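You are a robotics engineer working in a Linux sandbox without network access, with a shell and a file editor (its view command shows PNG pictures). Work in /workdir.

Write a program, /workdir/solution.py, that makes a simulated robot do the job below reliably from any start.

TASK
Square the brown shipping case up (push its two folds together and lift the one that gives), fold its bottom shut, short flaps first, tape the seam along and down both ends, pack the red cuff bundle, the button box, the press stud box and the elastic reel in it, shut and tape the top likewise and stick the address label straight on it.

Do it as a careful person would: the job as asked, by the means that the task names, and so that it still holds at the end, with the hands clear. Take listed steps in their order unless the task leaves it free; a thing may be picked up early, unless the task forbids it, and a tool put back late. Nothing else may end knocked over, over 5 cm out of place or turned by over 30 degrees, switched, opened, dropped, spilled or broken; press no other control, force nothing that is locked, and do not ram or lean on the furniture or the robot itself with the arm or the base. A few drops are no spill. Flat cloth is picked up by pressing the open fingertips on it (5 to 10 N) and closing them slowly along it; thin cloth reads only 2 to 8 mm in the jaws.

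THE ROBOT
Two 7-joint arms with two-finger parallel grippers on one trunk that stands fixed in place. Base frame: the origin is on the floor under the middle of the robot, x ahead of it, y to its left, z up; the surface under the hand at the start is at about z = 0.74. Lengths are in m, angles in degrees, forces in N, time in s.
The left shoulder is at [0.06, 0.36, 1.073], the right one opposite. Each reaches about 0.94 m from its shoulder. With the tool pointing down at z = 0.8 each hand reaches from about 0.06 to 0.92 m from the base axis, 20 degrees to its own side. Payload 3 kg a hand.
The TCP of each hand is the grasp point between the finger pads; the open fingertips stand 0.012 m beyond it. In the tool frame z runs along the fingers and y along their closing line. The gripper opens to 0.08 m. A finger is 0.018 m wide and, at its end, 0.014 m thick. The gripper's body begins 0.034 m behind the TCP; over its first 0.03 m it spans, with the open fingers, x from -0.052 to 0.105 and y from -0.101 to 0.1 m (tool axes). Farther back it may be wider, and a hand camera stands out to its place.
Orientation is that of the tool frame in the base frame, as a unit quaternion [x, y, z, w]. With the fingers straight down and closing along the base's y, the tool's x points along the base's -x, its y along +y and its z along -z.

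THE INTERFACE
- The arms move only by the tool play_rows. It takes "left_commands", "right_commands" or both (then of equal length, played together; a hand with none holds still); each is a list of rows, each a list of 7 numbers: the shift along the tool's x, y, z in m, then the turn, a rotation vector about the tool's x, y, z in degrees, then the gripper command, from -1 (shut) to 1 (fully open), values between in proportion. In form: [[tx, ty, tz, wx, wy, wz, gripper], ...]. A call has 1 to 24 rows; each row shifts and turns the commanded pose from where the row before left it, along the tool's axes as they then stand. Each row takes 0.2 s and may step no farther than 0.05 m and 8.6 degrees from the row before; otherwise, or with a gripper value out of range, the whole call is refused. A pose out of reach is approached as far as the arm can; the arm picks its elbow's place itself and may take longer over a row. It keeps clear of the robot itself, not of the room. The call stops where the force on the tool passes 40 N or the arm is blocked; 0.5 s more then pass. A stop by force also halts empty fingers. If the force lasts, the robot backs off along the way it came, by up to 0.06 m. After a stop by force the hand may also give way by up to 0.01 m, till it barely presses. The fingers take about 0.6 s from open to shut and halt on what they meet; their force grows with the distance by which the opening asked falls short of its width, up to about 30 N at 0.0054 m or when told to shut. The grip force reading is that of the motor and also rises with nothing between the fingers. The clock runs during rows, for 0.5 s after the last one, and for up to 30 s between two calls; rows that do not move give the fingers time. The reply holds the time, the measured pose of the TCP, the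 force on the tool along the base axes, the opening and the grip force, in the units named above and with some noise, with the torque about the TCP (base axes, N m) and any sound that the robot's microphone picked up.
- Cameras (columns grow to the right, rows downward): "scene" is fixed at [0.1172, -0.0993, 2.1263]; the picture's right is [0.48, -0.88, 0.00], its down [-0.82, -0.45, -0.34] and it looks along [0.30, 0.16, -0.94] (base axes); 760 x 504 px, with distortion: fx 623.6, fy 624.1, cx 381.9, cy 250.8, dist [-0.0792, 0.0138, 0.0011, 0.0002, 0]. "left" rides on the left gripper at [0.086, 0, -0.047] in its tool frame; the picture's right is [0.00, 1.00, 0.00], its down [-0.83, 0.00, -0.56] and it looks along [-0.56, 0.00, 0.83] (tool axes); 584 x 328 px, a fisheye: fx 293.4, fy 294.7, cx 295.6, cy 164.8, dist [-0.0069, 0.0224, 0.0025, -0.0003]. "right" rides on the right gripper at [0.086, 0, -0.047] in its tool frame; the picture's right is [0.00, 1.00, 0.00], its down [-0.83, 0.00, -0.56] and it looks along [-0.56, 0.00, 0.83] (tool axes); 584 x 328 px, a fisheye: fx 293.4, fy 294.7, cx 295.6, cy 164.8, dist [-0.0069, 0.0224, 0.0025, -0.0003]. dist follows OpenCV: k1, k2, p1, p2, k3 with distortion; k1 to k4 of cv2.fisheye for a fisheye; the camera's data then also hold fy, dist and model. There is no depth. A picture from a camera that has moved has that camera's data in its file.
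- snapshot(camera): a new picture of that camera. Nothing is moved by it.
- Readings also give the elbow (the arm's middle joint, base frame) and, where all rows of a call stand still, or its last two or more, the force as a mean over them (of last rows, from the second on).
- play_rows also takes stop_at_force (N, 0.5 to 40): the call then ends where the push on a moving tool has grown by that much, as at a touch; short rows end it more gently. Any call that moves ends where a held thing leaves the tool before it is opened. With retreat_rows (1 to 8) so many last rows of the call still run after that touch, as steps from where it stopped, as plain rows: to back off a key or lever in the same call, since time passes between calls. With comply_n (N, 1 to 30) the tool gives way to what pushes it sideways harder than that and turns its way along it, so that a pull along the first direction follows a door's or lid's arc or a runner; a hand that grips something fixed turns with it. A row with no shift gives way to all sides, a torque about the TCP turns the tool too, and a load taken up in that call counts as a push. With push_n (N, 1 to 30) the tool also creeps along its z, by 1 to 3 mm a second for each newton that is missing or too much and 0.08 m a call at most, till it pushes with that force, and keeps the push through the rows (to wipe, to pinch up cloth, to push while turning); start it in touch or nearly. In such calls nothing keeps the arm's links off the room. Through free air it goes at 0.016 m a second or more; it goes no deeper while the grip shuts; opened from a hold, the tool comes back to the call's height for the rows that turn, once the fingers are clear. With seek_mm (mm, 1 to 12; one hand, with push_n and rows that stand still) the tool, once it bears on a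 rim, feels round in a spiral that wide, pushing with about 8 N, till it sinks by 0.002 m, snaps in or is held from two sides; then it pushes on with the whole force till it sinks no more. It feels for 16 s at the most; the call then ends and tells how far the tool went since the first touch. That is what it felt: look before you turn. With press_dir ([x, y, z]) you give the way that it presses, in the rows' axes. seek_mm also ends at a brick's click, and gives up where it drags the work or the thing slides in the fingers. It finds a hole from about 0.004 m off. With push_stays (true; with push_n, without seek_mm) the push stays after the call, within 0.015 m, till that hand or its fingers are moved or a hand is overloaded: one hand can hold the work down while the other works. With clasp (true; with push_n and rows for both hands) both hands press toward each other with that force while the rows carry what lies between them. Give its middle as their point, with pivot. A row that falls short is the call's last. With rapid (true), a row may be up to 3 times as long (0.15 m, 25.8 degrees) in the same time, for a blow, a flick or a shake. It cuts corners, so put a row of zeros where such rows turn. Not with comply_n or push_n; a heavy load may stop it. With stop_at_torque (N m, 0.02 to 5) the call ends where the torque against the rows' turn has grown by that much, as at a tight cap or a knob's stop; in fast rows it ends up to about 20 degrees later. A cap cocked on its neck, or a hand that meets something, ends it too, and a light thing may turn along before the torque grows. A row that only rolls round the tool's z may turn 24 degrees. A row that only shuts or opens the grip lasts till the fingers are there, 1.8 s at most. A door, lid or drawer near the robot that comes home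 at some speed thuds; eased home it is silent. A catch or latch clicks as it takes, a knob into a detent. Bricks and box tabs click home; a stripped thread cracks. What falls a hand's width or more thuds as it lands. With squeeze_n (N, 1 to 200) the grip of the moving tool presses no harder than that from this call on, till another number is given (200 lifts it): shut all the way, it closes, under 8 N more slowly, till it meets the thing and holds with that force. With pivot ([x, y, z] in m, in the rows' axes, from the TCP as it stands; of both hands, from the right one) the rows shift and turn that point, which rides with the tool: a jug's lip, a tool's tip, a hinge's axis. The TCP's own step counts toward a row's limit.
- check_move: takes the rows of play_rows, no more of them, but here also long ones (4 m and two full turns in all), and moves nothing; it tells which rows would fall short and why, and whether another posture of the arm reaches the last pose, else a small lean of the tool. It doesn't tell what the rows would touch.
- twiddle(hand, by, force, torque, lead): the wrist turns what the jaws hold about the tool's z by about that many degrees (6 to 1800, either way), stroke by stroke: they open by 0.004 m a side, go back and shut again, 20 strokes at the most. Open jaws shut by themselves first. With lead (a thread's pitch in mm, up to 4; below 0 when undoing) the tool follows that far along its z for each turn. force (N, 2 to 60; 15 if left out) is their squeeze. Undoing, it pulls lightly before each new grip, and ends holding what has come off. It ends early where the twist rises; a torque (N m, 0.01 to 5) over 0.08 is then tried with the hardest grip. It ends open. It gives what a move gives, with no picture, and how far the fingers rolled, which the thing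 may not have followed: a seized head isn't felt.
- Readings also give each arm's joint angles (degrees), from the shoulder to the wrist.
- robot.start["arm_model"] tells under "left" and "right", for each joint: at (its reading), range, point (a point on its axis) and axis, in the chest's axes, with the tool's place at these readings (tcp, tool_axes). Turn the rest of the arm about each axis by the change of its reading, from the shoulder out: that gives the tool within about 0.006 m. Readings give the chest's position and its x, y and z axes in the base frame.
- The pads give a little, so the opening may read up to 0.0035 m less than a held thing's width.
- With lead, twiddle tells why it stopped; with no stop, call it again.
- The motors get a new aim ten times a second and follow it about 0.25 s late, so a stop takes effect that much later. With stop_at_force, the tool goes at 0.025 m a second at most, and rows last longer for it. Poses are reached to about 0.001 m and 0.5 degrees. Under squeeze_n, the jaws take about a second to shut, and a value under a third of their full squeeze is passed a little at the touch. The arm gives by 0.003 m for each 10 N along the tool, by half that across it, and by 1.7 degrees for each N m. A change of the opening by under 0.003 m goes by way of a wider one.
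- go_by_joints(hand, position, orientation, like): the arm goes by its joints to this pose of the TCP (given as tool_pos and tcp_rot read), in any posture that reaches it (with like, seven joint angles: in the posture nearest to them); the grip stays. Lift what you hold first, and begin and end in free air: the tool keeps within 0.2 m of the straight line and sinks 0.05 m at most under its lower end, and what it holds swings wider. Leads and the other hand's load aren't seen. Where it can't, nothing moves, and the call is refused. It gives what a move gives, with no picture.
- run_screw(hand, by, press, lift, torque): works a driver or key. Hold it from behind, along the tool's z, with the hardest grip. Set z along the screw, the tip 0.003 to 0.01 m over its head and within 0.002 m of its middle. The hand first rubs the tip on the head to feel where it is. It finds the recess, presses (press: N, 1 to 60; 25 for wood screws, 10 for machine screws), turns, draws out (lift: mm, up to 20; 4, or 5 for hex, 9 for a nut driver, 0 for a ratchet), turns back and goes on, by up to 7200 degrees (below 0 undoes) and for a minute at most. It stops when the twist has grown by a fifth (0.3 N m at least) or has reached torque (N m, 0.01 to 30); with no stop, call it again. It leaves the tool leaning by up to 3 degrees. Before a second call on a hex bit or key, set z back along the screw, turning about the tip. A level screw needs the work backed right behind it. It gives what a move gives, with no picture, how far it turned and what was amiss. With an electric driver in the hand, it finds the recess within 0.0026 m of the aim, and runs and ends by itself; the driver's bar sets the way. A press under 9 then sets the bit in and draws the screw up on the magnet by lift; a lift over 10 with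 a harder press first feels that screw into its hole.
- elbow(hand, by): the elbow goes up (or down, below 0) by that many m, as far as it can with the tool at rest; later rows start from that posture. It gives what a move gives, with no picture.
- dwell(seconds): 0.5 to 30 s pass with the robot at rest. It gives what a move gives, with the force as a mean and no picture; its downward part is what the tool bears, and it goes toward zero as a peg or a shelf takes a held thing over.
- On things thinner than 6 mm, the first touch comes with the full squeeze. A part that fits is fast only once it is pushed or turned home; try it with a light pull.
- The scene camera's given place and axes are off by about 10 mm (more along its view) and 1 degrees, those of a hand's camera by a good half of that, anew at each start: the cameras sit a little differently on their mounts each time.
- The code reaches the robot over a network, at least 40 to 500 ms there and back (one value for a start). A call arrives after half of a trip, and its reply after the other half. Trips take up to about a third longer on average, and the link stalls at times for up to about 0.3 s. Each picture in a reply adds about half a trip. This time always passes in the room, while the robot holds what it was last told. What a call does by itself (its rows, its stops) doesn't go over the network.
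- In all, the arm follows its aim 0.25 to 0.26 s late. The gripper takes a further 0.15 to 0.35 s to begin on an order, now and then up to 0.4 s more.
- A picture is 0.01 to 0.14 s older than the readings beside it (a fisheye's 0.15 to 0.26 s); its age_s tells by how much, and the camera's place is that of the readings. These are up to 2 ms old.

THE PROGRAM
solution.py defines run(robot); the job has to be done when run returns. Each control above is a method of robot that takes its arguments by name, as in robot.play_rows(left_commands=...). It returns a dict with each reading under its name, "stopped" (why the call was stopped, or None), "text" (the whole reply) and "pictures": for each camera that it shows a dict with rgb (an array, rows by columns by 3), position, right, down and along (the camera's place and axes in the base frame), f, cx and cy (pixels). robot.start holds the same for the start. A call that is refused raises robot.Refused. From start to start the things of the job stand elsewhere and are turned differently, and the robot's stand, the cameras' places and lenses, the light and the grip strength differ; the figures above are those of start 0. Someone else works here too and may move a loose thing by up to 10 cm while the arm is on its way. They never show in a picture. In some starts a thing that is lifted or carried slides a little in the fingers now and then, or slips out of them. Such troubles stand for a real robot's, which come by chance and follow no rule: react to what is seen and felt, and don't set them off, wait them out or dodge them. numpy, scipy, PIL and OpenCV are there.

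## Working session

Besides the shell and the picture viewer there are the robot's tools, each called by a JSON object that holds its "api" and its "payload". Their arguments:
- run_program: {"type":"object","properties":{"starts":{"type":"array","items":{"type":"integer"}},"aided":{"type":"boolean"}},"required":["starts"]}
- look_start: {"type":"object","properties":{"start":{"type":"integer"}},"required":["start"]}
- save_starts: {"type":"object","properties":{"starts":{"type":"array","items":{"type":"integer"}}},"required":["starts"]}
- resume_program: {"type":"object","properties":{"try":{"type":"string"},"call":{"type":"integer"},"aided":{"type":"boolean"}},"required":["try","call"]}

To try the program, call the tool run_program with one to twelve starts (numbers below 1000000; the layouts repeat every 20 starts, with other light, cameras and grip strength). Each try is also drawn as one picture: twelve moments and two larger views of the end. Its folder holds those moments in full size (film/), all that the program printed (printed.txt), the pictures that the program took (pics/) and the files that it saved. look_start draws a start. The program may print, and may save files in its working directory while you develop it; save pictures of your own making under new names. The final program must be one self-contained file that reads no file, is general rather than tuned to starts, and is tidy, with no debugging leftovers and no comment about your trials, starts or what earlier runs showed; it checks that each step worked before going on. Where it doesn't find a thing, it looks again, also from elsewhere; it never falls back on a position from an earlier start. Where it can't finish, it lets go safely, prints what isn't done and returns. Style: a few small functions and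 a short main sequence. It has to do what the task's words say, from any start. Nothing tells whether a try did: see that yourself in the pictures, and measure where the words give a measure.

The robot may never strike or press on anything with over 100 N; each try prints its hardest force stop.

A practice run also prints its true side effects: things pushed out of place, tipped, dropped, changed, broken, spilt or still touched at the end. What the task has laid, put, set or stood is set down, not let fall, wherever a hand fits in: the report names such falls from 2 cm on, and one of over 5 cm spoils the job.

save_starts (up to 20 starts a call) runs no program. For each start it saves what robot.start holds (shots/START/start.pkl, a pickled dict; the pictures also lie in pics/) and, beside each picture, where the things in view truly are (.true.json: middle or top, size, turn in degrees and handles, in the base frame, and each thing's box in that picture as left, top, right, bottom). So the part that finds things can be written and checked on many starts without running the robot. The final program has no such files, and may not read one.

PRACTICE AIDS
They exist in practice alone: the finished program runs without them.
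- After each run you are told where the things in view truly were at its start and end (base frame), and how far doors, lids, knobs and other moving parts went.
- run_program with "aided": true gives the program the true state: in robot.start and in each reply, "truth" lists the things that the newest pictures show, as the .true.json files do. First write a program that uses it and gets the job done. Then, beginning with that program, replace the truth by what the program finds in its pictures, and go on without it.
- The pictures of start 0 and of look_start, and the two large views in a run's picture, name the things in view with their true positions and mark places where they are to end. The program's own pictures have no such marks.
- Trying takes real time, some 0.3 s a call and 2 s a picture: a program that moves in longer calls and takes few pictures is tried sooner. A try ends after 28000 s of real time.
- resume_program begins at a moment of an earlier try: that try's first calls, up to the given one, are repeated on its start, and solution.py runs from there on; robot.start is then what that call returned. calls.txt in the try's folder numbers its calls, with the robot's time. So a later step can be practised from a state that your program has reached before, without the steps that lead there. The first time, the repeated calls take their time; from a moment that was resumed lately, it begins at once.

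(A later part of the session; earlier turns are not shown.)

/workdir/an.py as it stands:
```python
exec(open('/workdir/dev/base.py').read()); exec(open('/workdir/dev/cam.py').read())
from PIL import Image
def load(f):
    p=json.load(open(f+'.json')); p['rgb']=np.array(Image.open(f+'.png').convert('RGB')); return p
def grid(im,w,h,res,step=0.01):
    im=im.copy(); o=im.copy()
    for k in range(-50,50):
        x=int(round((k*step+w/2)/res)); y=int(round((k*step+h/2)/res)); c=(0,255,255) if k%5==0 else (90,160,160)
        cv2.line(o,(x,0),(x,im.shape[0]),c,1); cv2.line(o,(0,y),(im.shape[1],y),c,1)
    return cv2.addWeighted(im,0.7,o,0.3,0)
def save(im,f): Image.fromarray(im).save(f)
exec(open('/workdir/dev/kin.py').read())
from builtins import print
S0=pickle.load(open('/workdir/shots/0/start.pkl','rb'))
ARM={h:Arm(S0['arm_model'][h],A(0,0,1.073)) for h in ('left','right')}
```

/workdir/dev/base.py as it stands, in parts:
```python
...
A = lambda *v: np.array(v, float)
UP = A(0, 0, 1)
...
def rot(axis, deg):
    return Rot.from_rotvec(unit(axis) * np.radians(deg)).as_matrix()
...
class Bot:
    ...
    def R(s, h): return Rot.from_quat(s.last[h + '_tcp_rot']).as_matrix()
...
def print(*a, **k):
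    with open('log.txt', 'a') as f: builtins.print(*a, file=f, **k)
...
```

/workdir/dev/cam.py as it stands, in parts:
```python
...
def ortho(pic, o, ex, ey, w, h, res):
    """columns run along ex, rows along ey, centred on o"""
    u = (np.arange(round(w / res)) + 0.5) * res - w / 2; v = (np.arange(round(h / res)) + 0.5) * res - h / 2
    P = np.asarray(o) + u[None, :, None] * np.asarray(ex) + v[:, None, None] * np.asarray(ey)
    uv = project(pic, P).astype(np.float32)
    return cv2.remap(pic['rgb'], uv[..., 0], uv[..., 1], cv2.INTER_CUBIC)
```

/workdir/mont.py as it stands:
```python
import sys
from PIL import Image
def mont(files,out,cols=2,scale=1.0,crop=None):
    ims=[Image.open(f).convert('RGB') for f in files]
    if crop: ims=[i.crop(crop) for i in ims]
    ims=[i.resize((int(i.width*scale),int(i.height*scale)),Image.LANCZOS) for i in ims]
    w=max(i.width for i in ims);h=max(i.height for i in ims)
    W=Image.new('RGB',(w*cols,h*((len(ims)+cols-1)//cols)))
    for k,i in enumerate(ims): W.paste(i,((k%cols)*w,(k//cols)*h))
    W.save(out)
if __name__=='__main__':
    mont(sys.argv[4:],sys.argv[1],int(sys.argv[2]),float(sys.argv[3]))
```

View /workdir/v/a.png

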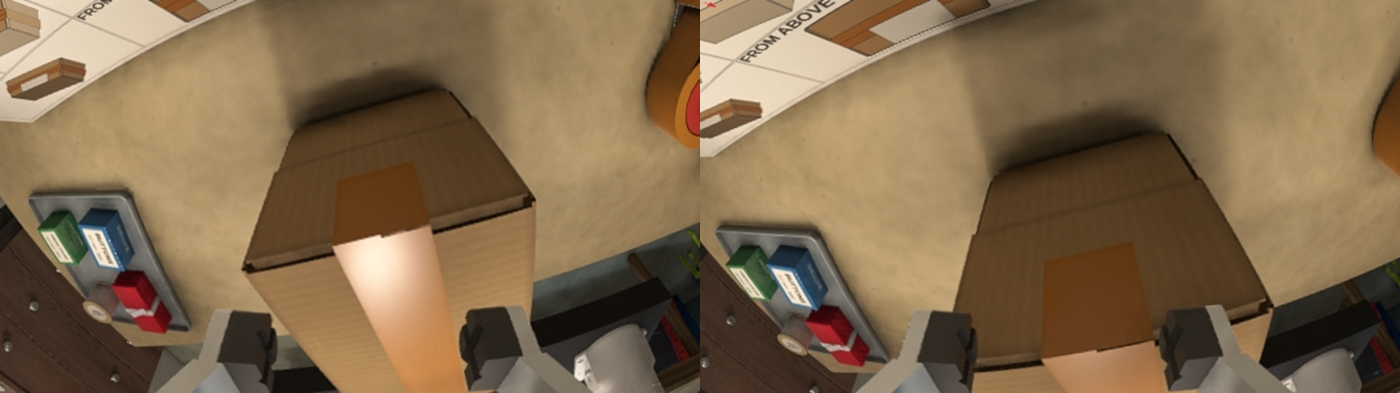

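```bash
cd /workdir
python - <<'E'
from PIL import Image
im=Image.open('runs/030_start15/film.png'); print(im.size)
w,h=im.size; im.crop((0,int(h*.55),w,h)).save('v/b.png')
exec(open('an.py').read())
import glob
f=sorted(glob.glob('runs/029_start15/pics/*scene.png'))[0][:-4]
pic=load(f); R=rot(UP,-92); u=R@A(1,0,0); v=R@A(0,1,0)
im=ortho(pic,A(.911,.192,.873),u,-(UP*np.cos(np.radians(30))+v*.5),.46,.3,.0005); save(im,'v/a.png')
E
python mont.py v/c.png 1 1 v/a.png v/b.png
```

```text
(1280, 1000)
```

View /workdir/v/c.png

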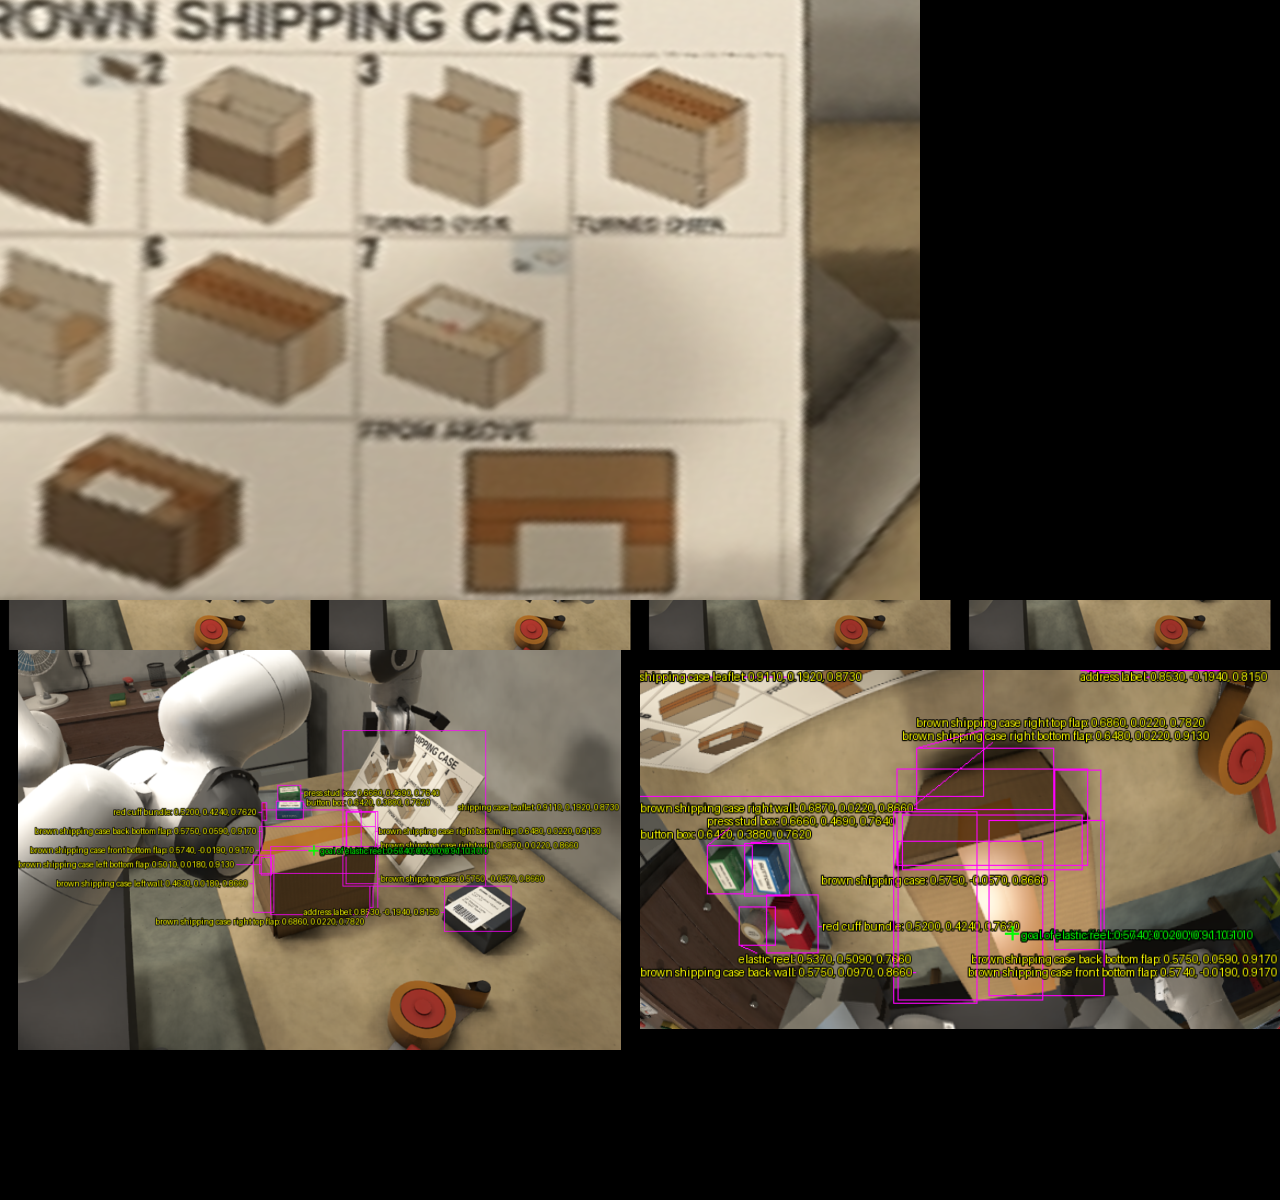

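```bash
cd /workdir && ls . dev runs
```

```text
.:
aik.py
an.py
dev
k1.py
k2.py
k3.py
k4.py
k5.py
lay.py
lg
mont.py
pics
runs
shots
solution.py
start0
tr.py
v

dev:
base.py
cam.py
e1.py
e10.py
e11.py
e12.py
e13.py
e13a.py
e13b.py
e13c.py
e13d.py
e13e.py
e2.py
e3.py
e4.py
e5.py
e6.py
e7.py
e8.py
e9.py
ik.py
kin.py
steps.py

runs:
002_start5
003_start15
004_start15
005_start15
006_start15
007_start15
008_start15
009_start15
010_start15
011_start15
012_start15
013_start15
014_start15
015_start15
016_start15
017_start15
018_start15
019_start15
020_start15
021_start15
022_start15
023_start15
024_start15
025_start15
026_start15
027_start15
028_start15
029_start15
030_start15
```

```bash
cd /workdir && cat dev/base.py dev/cam.py dev/ik.py dev/steps.py
```

```text
import numpy as np, cv2, json, pickle
from scipy.spatial.transform import Rotation as Rot, Slerp
np.set_printoptions(precision=4, suppress=True, linewidth=160)
A = lambda *v: np.array(v, float)
UP = A(0, 0, 1)
def unit(v):
    v = np.asarray(v, float); return v / np.linalg.norm(v)
def rot(axis, deg):
    return Rot.from_rotvec(unit(axis) * np.radians(deg)).as_matrix()
def frame(z, x=None, y=None):
    z = unit(z)
    if x is not None:
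        x = unit(np.asarray(x, float) - z * np.dot(x, z)); y = np.cross(z, x)
    else:
        y = unit(np.asarray(y, float) - z * np.dot(y, z)); x = np.cross(y, z)
    return np.column_stack([x, y, z])
DOWN = frame([0, 0, -1], x=[-1, 0, 0])

class Bot:
    def __init__(s, robot):
        s.r = robot; s.truth = {}; s.n = 0
        s.take(robot.start)
        s.cmd = {h: (s.pos(h), s.R(h)) for h in ('left', 'right')}
        s.grip = {h: min(1, s.gap(h) / 0.04 - 1) if s.gap(h) > 0.075 else -1 for h in ('left', 'right')}
    def take(s, rep):
        if 'left_tool_pos' in rep: s.last = rep
        for t in rep.get('truth', []) or []:
            s.truth[t['name']] = t
        return rep
    def pos(s, h): return np.array(s.last[h + '_tool_pos'])
    def R(s, h): return Rot.from_quat(s.last[h + '_tcp_rot']).as_matrix()
    def force(s, h): return np.array(s.last[h + '_force'])
    def torque(s, h): return np.array(s.last[h + '_ft_torque'])
    def gap(s, h): return s.last[h + '_finger_gap']
    def q(s, h): return np.array(s.last[h + '_joint angles'])
    def show(s, tag='', hs='lr', q=False):
        print(tag, *[f"{h[0]} {s.pos(h)} err {((s.pos(h) - s.at(h)) * 1000).round(1)} F {s.force(h)} " + (f'gap {s.gap(h)}' if s.gap(h) > 0.0005 else '') + (f" q {s.q(h).round(0)}" if q else '') for h in ('left', 'right') if h[0] in hs], (s.last['stopped'] or '')[:60])
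    def steps(s, p0, R0, p1, R1, v, w):
        ang = np.degrees(Rot.from_matrix(R0.T @ R1).magnitude())
        return max(1, int(np.ceil(max(np.linalg.norm(p1 - p0) / v, ang / w))))
    def path(s, v=0.04, w=8.0, pre={}, **kw):
        """kw: left=[(p,R[,grip]),...], right=..., others go to play_rows"""
        way = {h: kw.pop(h) for h in ('left', 'right') if h in kw}
        cur = {h: s.cmd[h] for h in way}
        rows = {h: [] for h in way}
        for i in range(len(next(iter(way.values())))):
            n = max(s.steps(*cur[h], np.asarray(way[h][i][0]), way[h][i][1], v, w) for h in way)
            for h in way:
                p0, R0 = cur[h]; p1, R1 = np.asarray(way[h][i][0], float), way[h][i][1]
                if len(way[h][i]) > 2: s.grip[h] = way[h][i][2]
                rv = Rot.from_matrix(R0.T @ R1).as_rotvec() / n
                Rk = R0
                for k in range(n):
                    rows[h].append([*map(float, Rk.T @ (p1 - p0) / n), *map(float, np.degrees(rv)), float(s.grip[h])])
                    Rk = Rk @ Rot.from_rotvec(rv).as_matrix()
                cur[h] = (p1, R1)
        N = len(next(iter(rows.values())))
        for k in range(0, N, 24):
            rep = s.take(s.r.play_rows(**{h + '_commands': rows[h][k:k + 24] for h in rows}, **kw))
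            if rep['stopped']: break
        for h in way:
            s.cmd[h] = (s.pos(h), s.R(h)) if rep['stopped'] or 'push_n' in kw or 'comply_n' in kw else cur[h]
        if rep['stopped'] and 'now the measured' in rep['stopped']:
            s.cmd = {h: (s.pos(h), s.R(h)) for h in s.cmd}
        extra = [l for l in rep['text'].split('\n') if ':' not in l[:22] and 'allow a turn' not in l]
        if extra and 'stop_at_force' not in kw:
            print('   !!', extra)
            if any('reach' in l for l in extra):
                for h in way: s.cmd[h] = (s.pos(h), s.R(h))
        return rep
    def at(s, h): return s.cmd[h][0].copy()
    def by(s, h, d, **kw): return s.go(h, s.at(h) + d, **kw)
    def go(s, h, p, R=None, **kw):
        return s.path(**{h: [(p, s.cmd[h][1] if R is None else R)]}, **kw)
    def jaws(s, h, g, n=4, **kw):
        s.grip[h] = g
        return s.take(s.r.play_rows(**{h + '_commands': [[0, 0, 0, 0, 0, 0, float(g)]] * n}, **kw))
    def joints(s, h, p, R, like=None):
        kw = {} if like is None else {'like': [float(a) for a in like]}
        rep = s.take(s.r.go_by_joints(hand=h, position=[float(a) for a in p], orientation=[float(a) for a in Rot.from_matrix(R).as_quat()], **kw))
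        s.cmd[h] = (s.pos(h), s.R(h)) if rep['stopped'] else (np.array(p, float), R)
        return rep
    def swing(s, h, way):
        m, Q = best_postures(h, way); print('   swing', h[0], round(m), None if Q is None else np.degrees(Q[0]).round())
        return s.joints(h, *way[0][:2], like=None if Q is None else np.degrees(Q[0]))
    def snap(s, cam):
        return s.take(s.r.snapshot(camera=cam))['pictures'][cam]
    def look(s, h, target, along, dist, down_hint):
        """put the hand camera at target - along*dist"""
        along = unit(along)
        C = frame(along, y=down_hint)  # x=right,y=down,z=along
        Ct = np.column_stack([[0, 1, 0], unit([-0.829, 0, -0.559]), unit([-0.559, 0, 0.829])])
        R = C @ Ct.T
        p = np.asarray(target) - along * dist - R @ A(0.086, 0, -0.047)
        return p, R
import builtins
_log = []
def print(*a, **k):
    with open('log.txt', 'a') as f: builtins.print(*a, file=f, **k)
def tr(b, cam='scene', tag=''):
    b.truth = {}
    b.snap(cam)
    s = ''
    for n, t in b.truth.items():
        if n == 'brown shipping case': s += f" case {t['centre']} yaw {t['yaw']} tilt {t['tilt']};"
        elif 'now' in t and (abs(t['now']) > 1.5 and 'wall' not in n or 'wall' in n and 'w=' not in s): s += ' ' + ''.join(w[0] if w not in ('back','bottom') else w[:2] for w in n.split()[3:]) + f"={t['now']:g}"
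    print(tag, s)

def gunpose(roller, d, lean):
    gx = -(UP * np.cos(np.radians(lean)) + d * np.sin(np.radians(lean))); gz = np.cross(UP, d)
    return np.asarray(roller, float), np.column_stack([gx, np.cross(gz, gx), gz])
def mean(b, h, tag='', t=1.0):
    b.take(b.r.dwell(seconds=t)); print(tag, h[0], b.pos(h), 'err', ((b.pos(h) - b.at(h)) * 1000).round(1), 'F', b.force(h), 'T', b.torque(h), 'gap', b.gap(h), b.last[h + '_grip_force'], [l for l in b.last['text'].split('\n') if ':' not in l[:22] or 'sound' in l or 'hear' in l])
def project(pic, P):
    P = np.asarray(P, float)
    M = np.array([pic['right'], pic['down'], pic['along']])
    c = (P - np.asarray(pic['position'])) @ M.T
    k = pic['dist']
    if pic['model'] == 'fisheye':
        r = np.hypot(c[..., 0], c[..., 1]) + 1e-12
        t = np.arctan2(r, c[..., 2]); t2 = t * t
        s = t * (1 + t2 * (k[0] + t2 * (k[1] + t2 * (k[2] + t2 * k[3])))) / r
        x, y = c[..., 0] * s, c[..., 1] * s
    else:
        z = np.maximum(c[..., 2], 1e-6)
        a, b = c[..., 0] / z, c[..., 1] / z
        r2 = np.minimum(a * a + b * b, 1.5); s = 1 + r2 * (k[0] + r2 * (k[1] + r2 * k[4]))
        x = a * s + 2 * k[2] * a * b + k[3] * (r2 + 2 * a * a)
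        y = b * s + k[2] * (r2 + 2 * b * b) + 2 * k[3] * a * b
    return np.stack([pic['f'] * x + pic['cx'], pic['fy'] * y + pic['cy']], -1)
def rays(pic, uv):
    uv = np.asarray(uv, float).reshape(-1, 1, 2)
    K = np.array([[pic['f'], 0, pic['cx']], [0, pic['fy'], pic['cy']], [0, 0, 1]])
    d = np.asarray(pic['dist'], float)
    n = (cv2.fisheye.undistortPoints(uv, K, d) if pic['model'] == 'fisheye' else cv2.undistortPoints(uv, K, d))[:, 0]
    v = np.column_stack([n, np.ones(len(n))]) @ np.array([pic['right'], pic['down'], pic['along']])
    return v / np.linalg.norm(v, axis=1, keepdims=True)
def onplane(pic, uv, z):
    v = rays(pic, uv); o = np.asarray(pic['position'])
    return o + v * ((z - o[2]) / v[:, 2])[:, None]
def ortho(pic, o, ex, ey, w, h, res):
    """columns run along ex, rows along ey, centred on o"""
    u = (np.arange(round(w / res)) + 0.5) * res - w / 2; v = (np.arange(round(h / res)) + 0.5) * res - h / 2
    P = np.asarray(o) + u[None, :, None] * np.asarray(ex) + v[:, None, None] * np.asarray(ey)
    uv = project(pic, P).astype(np.float32)
    return cv2.remap(pic['rgb'], uv[..., 0], uv[..., 1], cv2.INTER_CUBIC)
SHOULDER = {'left': A(.06, .36, 1.073), 'right': A(.06, -.36, 1.073)}
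LIMITS = np.radians([[-164, 164], [-99, 99], [-164, 164], [6, 174], [-164, 164], [-33, 179], [-209, 119]])
def postures(h, p, R, n=90):
    """All joint postures that give the pose, sampled over the last joint."""
    turn = lambda axis, q: Rot.from_euler(axis, q[:, None])
    sign = 1 if h == 'right' else -1
    upper, fore = A(.0825, 0, .316), A(-.0825, 0, .384)
    q7 = np.linspace(*LIMITS[6], n)
    R6 = Rot.from_matrix(R) * turn('z', -sign * q7)
    wrist = p + R6.apply(A(.088, 0, -.207)) - SHOULDER[h]
    bend = ((wrist ** 2).sum(1) - upper @ upper - fore @ fore) / (2 * np.linalg.norm(upper) * np.linalg.norm(fore))
    q4 = np.arccos(np.clip(bend, -1, 1)) + np.arctan2(.0825, .316) + np.arctan2(.0825, .384)
    m = -turn('y', -q4).apply(upper) - fore
    k = R6.inv().apply(-wrist)
    side = (m ** 2).sum(1) - m[:, 2] ** 2 - k[:, 1] ** 2
    out = []
    for s in (1, -1):
        x = s * np.sqrt(np.maximum(side, 0))
        q6 = (np.arctan2(x, m[:, 2]) - np.arctan2(k[:, 0], k[:, 2]) + 1.8) % (2 * np.pi) - 1.8
        q5 = (np.arctan2(m[:, 1], m[:, 0]) - np.arctan2(k[:, 1], x) + np.pi) % (2 * np.pi) - np.pi
        M = (R6 * (turn('y', q4) * turn('z', q5) * turn('y', q6)).inv()).as_matrix()
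        f = np.where(M[:, 0, 2] < 0, -1, 1)
        q1, q2, q3 = np.arctan2(f * M[:, 1, 2], f * M[:, 0, 2]), f * np.arccos(np.clip(M[:, 2, 2], -1, 1)), np.arctan2(f * M[:, 2, 1], -f * M[:, 2, 0])
        out.append(np.c_[sign * q1, q2, sign * q3, q4, sign * q5, q6, q7][(side > 0) & (abs(bend) < 1)])
    return np.vstack(out)
def margin(Q):
    return np.degrees(np.minimum(Q - LIMITS[:, 0], LIMITS[:, 1] - Q).min(-1))
def between(a, b, v, w):
    r = Rot.from_matrix(a[1].T @ b[1]).as_rotvec()
    n = max(1, int(np.ceil(max(np.linalg.norm(a[0] - b[0]) / v, np.degrees(np.linalg.norm(r)) / w))))
    return [(a[0] + (b[0] - a[0]) * k / n, a[1] @ Rot.from_rotvec(r * k / n).as_matrix()) for k in range(1, n + 1)]
def best_postures(h, way):
    """The postures along a way that stay farthest from the joint limits, and that margin in degrees."""
    way = [way[0]] + [P for a, b in zip(way, way[1:]) for P in between(a, b, .03, 8)]
    Qs = [postures(h, *P[:2]) for P in way]
    if not all(len(Q) for Q in Qs): return -99, None
    worth = lambda Q: np.minimum(margin(Q), 30) - 6 * np.abs(Q[:, 2])
    value, links = worth(Qs[-1]), []
    for Q, nxt in zip(Qs[-2::-1], Qs[:0:-1]):
        jump = np.abs(Q[:, None] - nxt[None])[..., [1, 3, 4, 5, 6]].max(2)
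        V = np.where(jump < .45, value - .2 * jump, -99)
        links.append(V.argmax(1)); value = np.minimum(V.max(1), worth(Q))
    i = value.argmax(); best = value[i]; track = [Qs[0][i]]
    for Q, link in zip(Qs[1:], links[::-1]):
        i = link[i]; track.append(Q[i])
    track = np.array(track)
    return (margin(track).min() if best > -90 else -99), track
def sind(a): return np.sin(np.radians(a))
def cosd(a): return np.cos(np.radians(a))
def open_case(b, c, u, top=52):
    v = np.cross(UP, u)
    L = c - 0.11 * u; F = c + 0.26 * u
    RL = frame(-UP, x=-u); RR = frame(-UP, x=u)
    b.grip = {'left': -1, 'right': -1}
    pl = L - 0.02 * u + UP * 0.1; pr = F + 0.025 * u + UP * 0.1
    b.path(left=[(pl, RL)], right=[(pr, RR)])
    b.path(left=[(pl - UP * 0.0855, RL)], right=[(pr - UP * 0.083, RR)], v=0.02)
    b.go('left', L - u * 0.0115 + UP * 0.0145)
    b.by('right', - u * 0.04, stop_at_force=4, v=0.003)
    l0, r0 = b.at('left'), b.at('right')
    def way(a, sq):
        return dict(left=(l0 + u * sq, RL), right=(r0 + 0.15 * (u * (cosd(a) - 1) + UP * (sind(a) - sind(2))) - u * sq, RR))
    def run(P, **kw):
        W = [way(*p) for p in P]; b.path(left=[w['left'] for w in W], right=[w['right'] for w in W], **kw)
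    run([(2, 0.01)], v=0.003); b.show('pushed')
    run([(7, .010), (12, .008), (22, .004), (32, .002), (42, .001), (top, .0005)], v=0.006); b.show('top'); tr(b)
    b.r.dwell(seconds=10)
    run([(42, 0), (32, 0), (22, -0.001)], v=0.006); tr(b)
    b.path(left=[(l0 - u * 0.01, RL)], right=[(b.at('right') + u * 0.025 - UP * 0.012, RR)], v=0.003); tr(b)
    b.path(left=[(l0 - u * 0.02 + UP * 0.2, RL)], right=[(b.at('right') + UP * 0.15, RR)])
    return l0 + u * 0.1215 - UP * (l0[2] - 0.74)
def stand_up(b, c, u, a, side=1):
    v = np.cross(UP, u); pitch = 45; r = 0.058; du = -0.04
    def hand(hinge, p):
        z = v * cosd(p) - UP * sind(p)
        return hinge - z * r, frame(z, x=u * side)
    hinge = c + u * (0.15 * cosd(a) + du) + UP * (0.0053 + 0.15 * sind(a)) - v * 0.0505
    p, R = hand(hinge, pitch)
    b.grip['right'] = 0.25
    z = R[:, 2]; n = np.cross(u, z)
    p0 = hinge - v * 0.0755 + z * 0.012 + n * 0.020
    b.path(right=[(p0 - z * 0.06 + UP * 0.08, R), (p0 - z * 0.05, R)]); b.show('pre', 'r', q=True); b.snap('right')
    b.path(right=[(p0, R), (p, R)], v=0.01); b.show('in', 'r'); tr(b)
    b.jaws('right', -1, 6); mean(b, 'right', 'pinched'); tr(b)
    edge = c + v * 0.126; arm = hinge - edge
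    W = [hand(edge + rot(u, -t) @ arm + UP * 0.006, pitch + (90 - pitch) * t / 90) for t in range(10, 91, 10)]
    b.path(right=W[:4], v=0.015, w=4); b.show('half', 'r', q=True); tr(b)
    b.path(right=W[4:], v=0.015, w=4); mean(b, 'right', 'up'); tr(b)
def leaning(inward, lean):
    """fingers down, camera outward, leaning outward"""
    return frame(inward * sind(lean) - UP * cosd(lean), x=-inward * cosd(lean) - UP * sind(lean))
def overfold(b, B, u, a0, a1):
    v = np.cross(UP, u)
    def tip(a, off=0):
        w = -(u * cosd(a) + v * sind(a)); m = -u * sind(a) + v * cosd(a)
        return B + w * 0.125 + m * (0.0215 + off) + UP * 0.165, leaning(rot(UP, max(0, a - 90) * 0.8 + 5) @ u, 55)
    b.grip['left'] = -1
    p, R = tip(a0, 0.015)
    b.path(left=[(p - u * 0.05, R), (p, R)]); b.show('pusher', q=True)
    for a2 in a1:
        b.path(left=[tip(a) for a in np.linspace(a0, a2, 12)], v=0.01); mean(b, 'left', a2); mean(b, 'right', a2, 0.5); tr(b)
        b.path(left=[tip(a) for a in np.linspace(a2, a2 - 55, 6)], v=0.01); tr(b); a0 = a2 - 55
def touch(R, point, n):
    """TCP that puts the fingertip's nearest edge on the plane (point, n)"""
    c = min((R @ A(x, 0, .012) for x in (-.009, .009)), key=lambda c: c @ n)
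    return point - R @ A(0, 0, .012) - n * ((c - R @ A(0, 0, .012)) @ n), R
def long_way(P, o, a, r, off=0, lean=35, zh=.1765):
    d = UP * cosd(a) - o * sind(a); n = o * cosd(a) + UP * sind(a)
    return touch(leaning(-o, lean), P + o * .07675 + UP * zh + d * r + n * (.00175 + off), n)
def flap_pose(P, o, reach, zh, a, r, lean, side=1, off=0):
    """fingertip on a flap at angle a (inward +), r from hinge; side 1 = outer face, -1 = inner face"""
    d = UP * cosd(a) - o * sind(a); n = (o * cosd(a) + UP * sind(a)) * side
    return touch(leaning(-o, lean), P + o * reach + UP * zh + d * r + n * (.00175 + off), n)
def fs(b, ax): return f"F {b.force('left') @ ax:.1f} {b.force('left')[2]} | {b.force('right') @ ax:.1f} {b.force('right')[2]} {(b.last['stopped'] or '')[:40]}"
def tip_pose(P, o, reach, zh, a, lean, off=0):
    """finger's inner face against the flap's edge"""
    R = leaning(-o, lean); e = P + o * reach + UP * zh + (UP * cosd(a) - o * sind(a)) * .0755
    return e + R @ A(.009 + off, 0, .006), R
def fold_pose(P, o, reach, zh, a, last, r_last, lean_last):
    if a > 0:
        return flap_pose(P, o, reach, zh, a, np.interp(a, [0, last], [.0595, r_last]), np.interp(a, [0, 60], [0, lean_last]))
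    depth = np.interp(a, [-55, 0], [.009, .016])
    return P + o * (reach - .0755 * sind(a) + .00175 * cosd(a) + .009) + UP * (zh + .0755 * cosd(a) - depth + .012), leaning(-o, 0)
def gun(b, cam='scene', tag=''):
    b.truth = {}; b.snap(cam); s = ''
    G = b.truth.get('red tape gun')
    if G: s += f" gun in tool {(b.R('right').T @ (np.array(G['centre']) - b.pos('right'))).round(3)}"
    for n, t in b.truth.items():
        if 'tape' in n and n != 'red tape gun': s += str(t)
        if n == 'brown shipping case': s += f" case {t['centre']} {t['yaw']} {t['tilt']}"
        if n.endswith(('front bottom flap', 'back bottom flap')): s += f" {t['now']}"
    print(tag, s)
def said(b): return [l for l in b.last['text'].split('\n') if ':' not in l[:22] and 'allow a' not in l or 'hear' in l]
```

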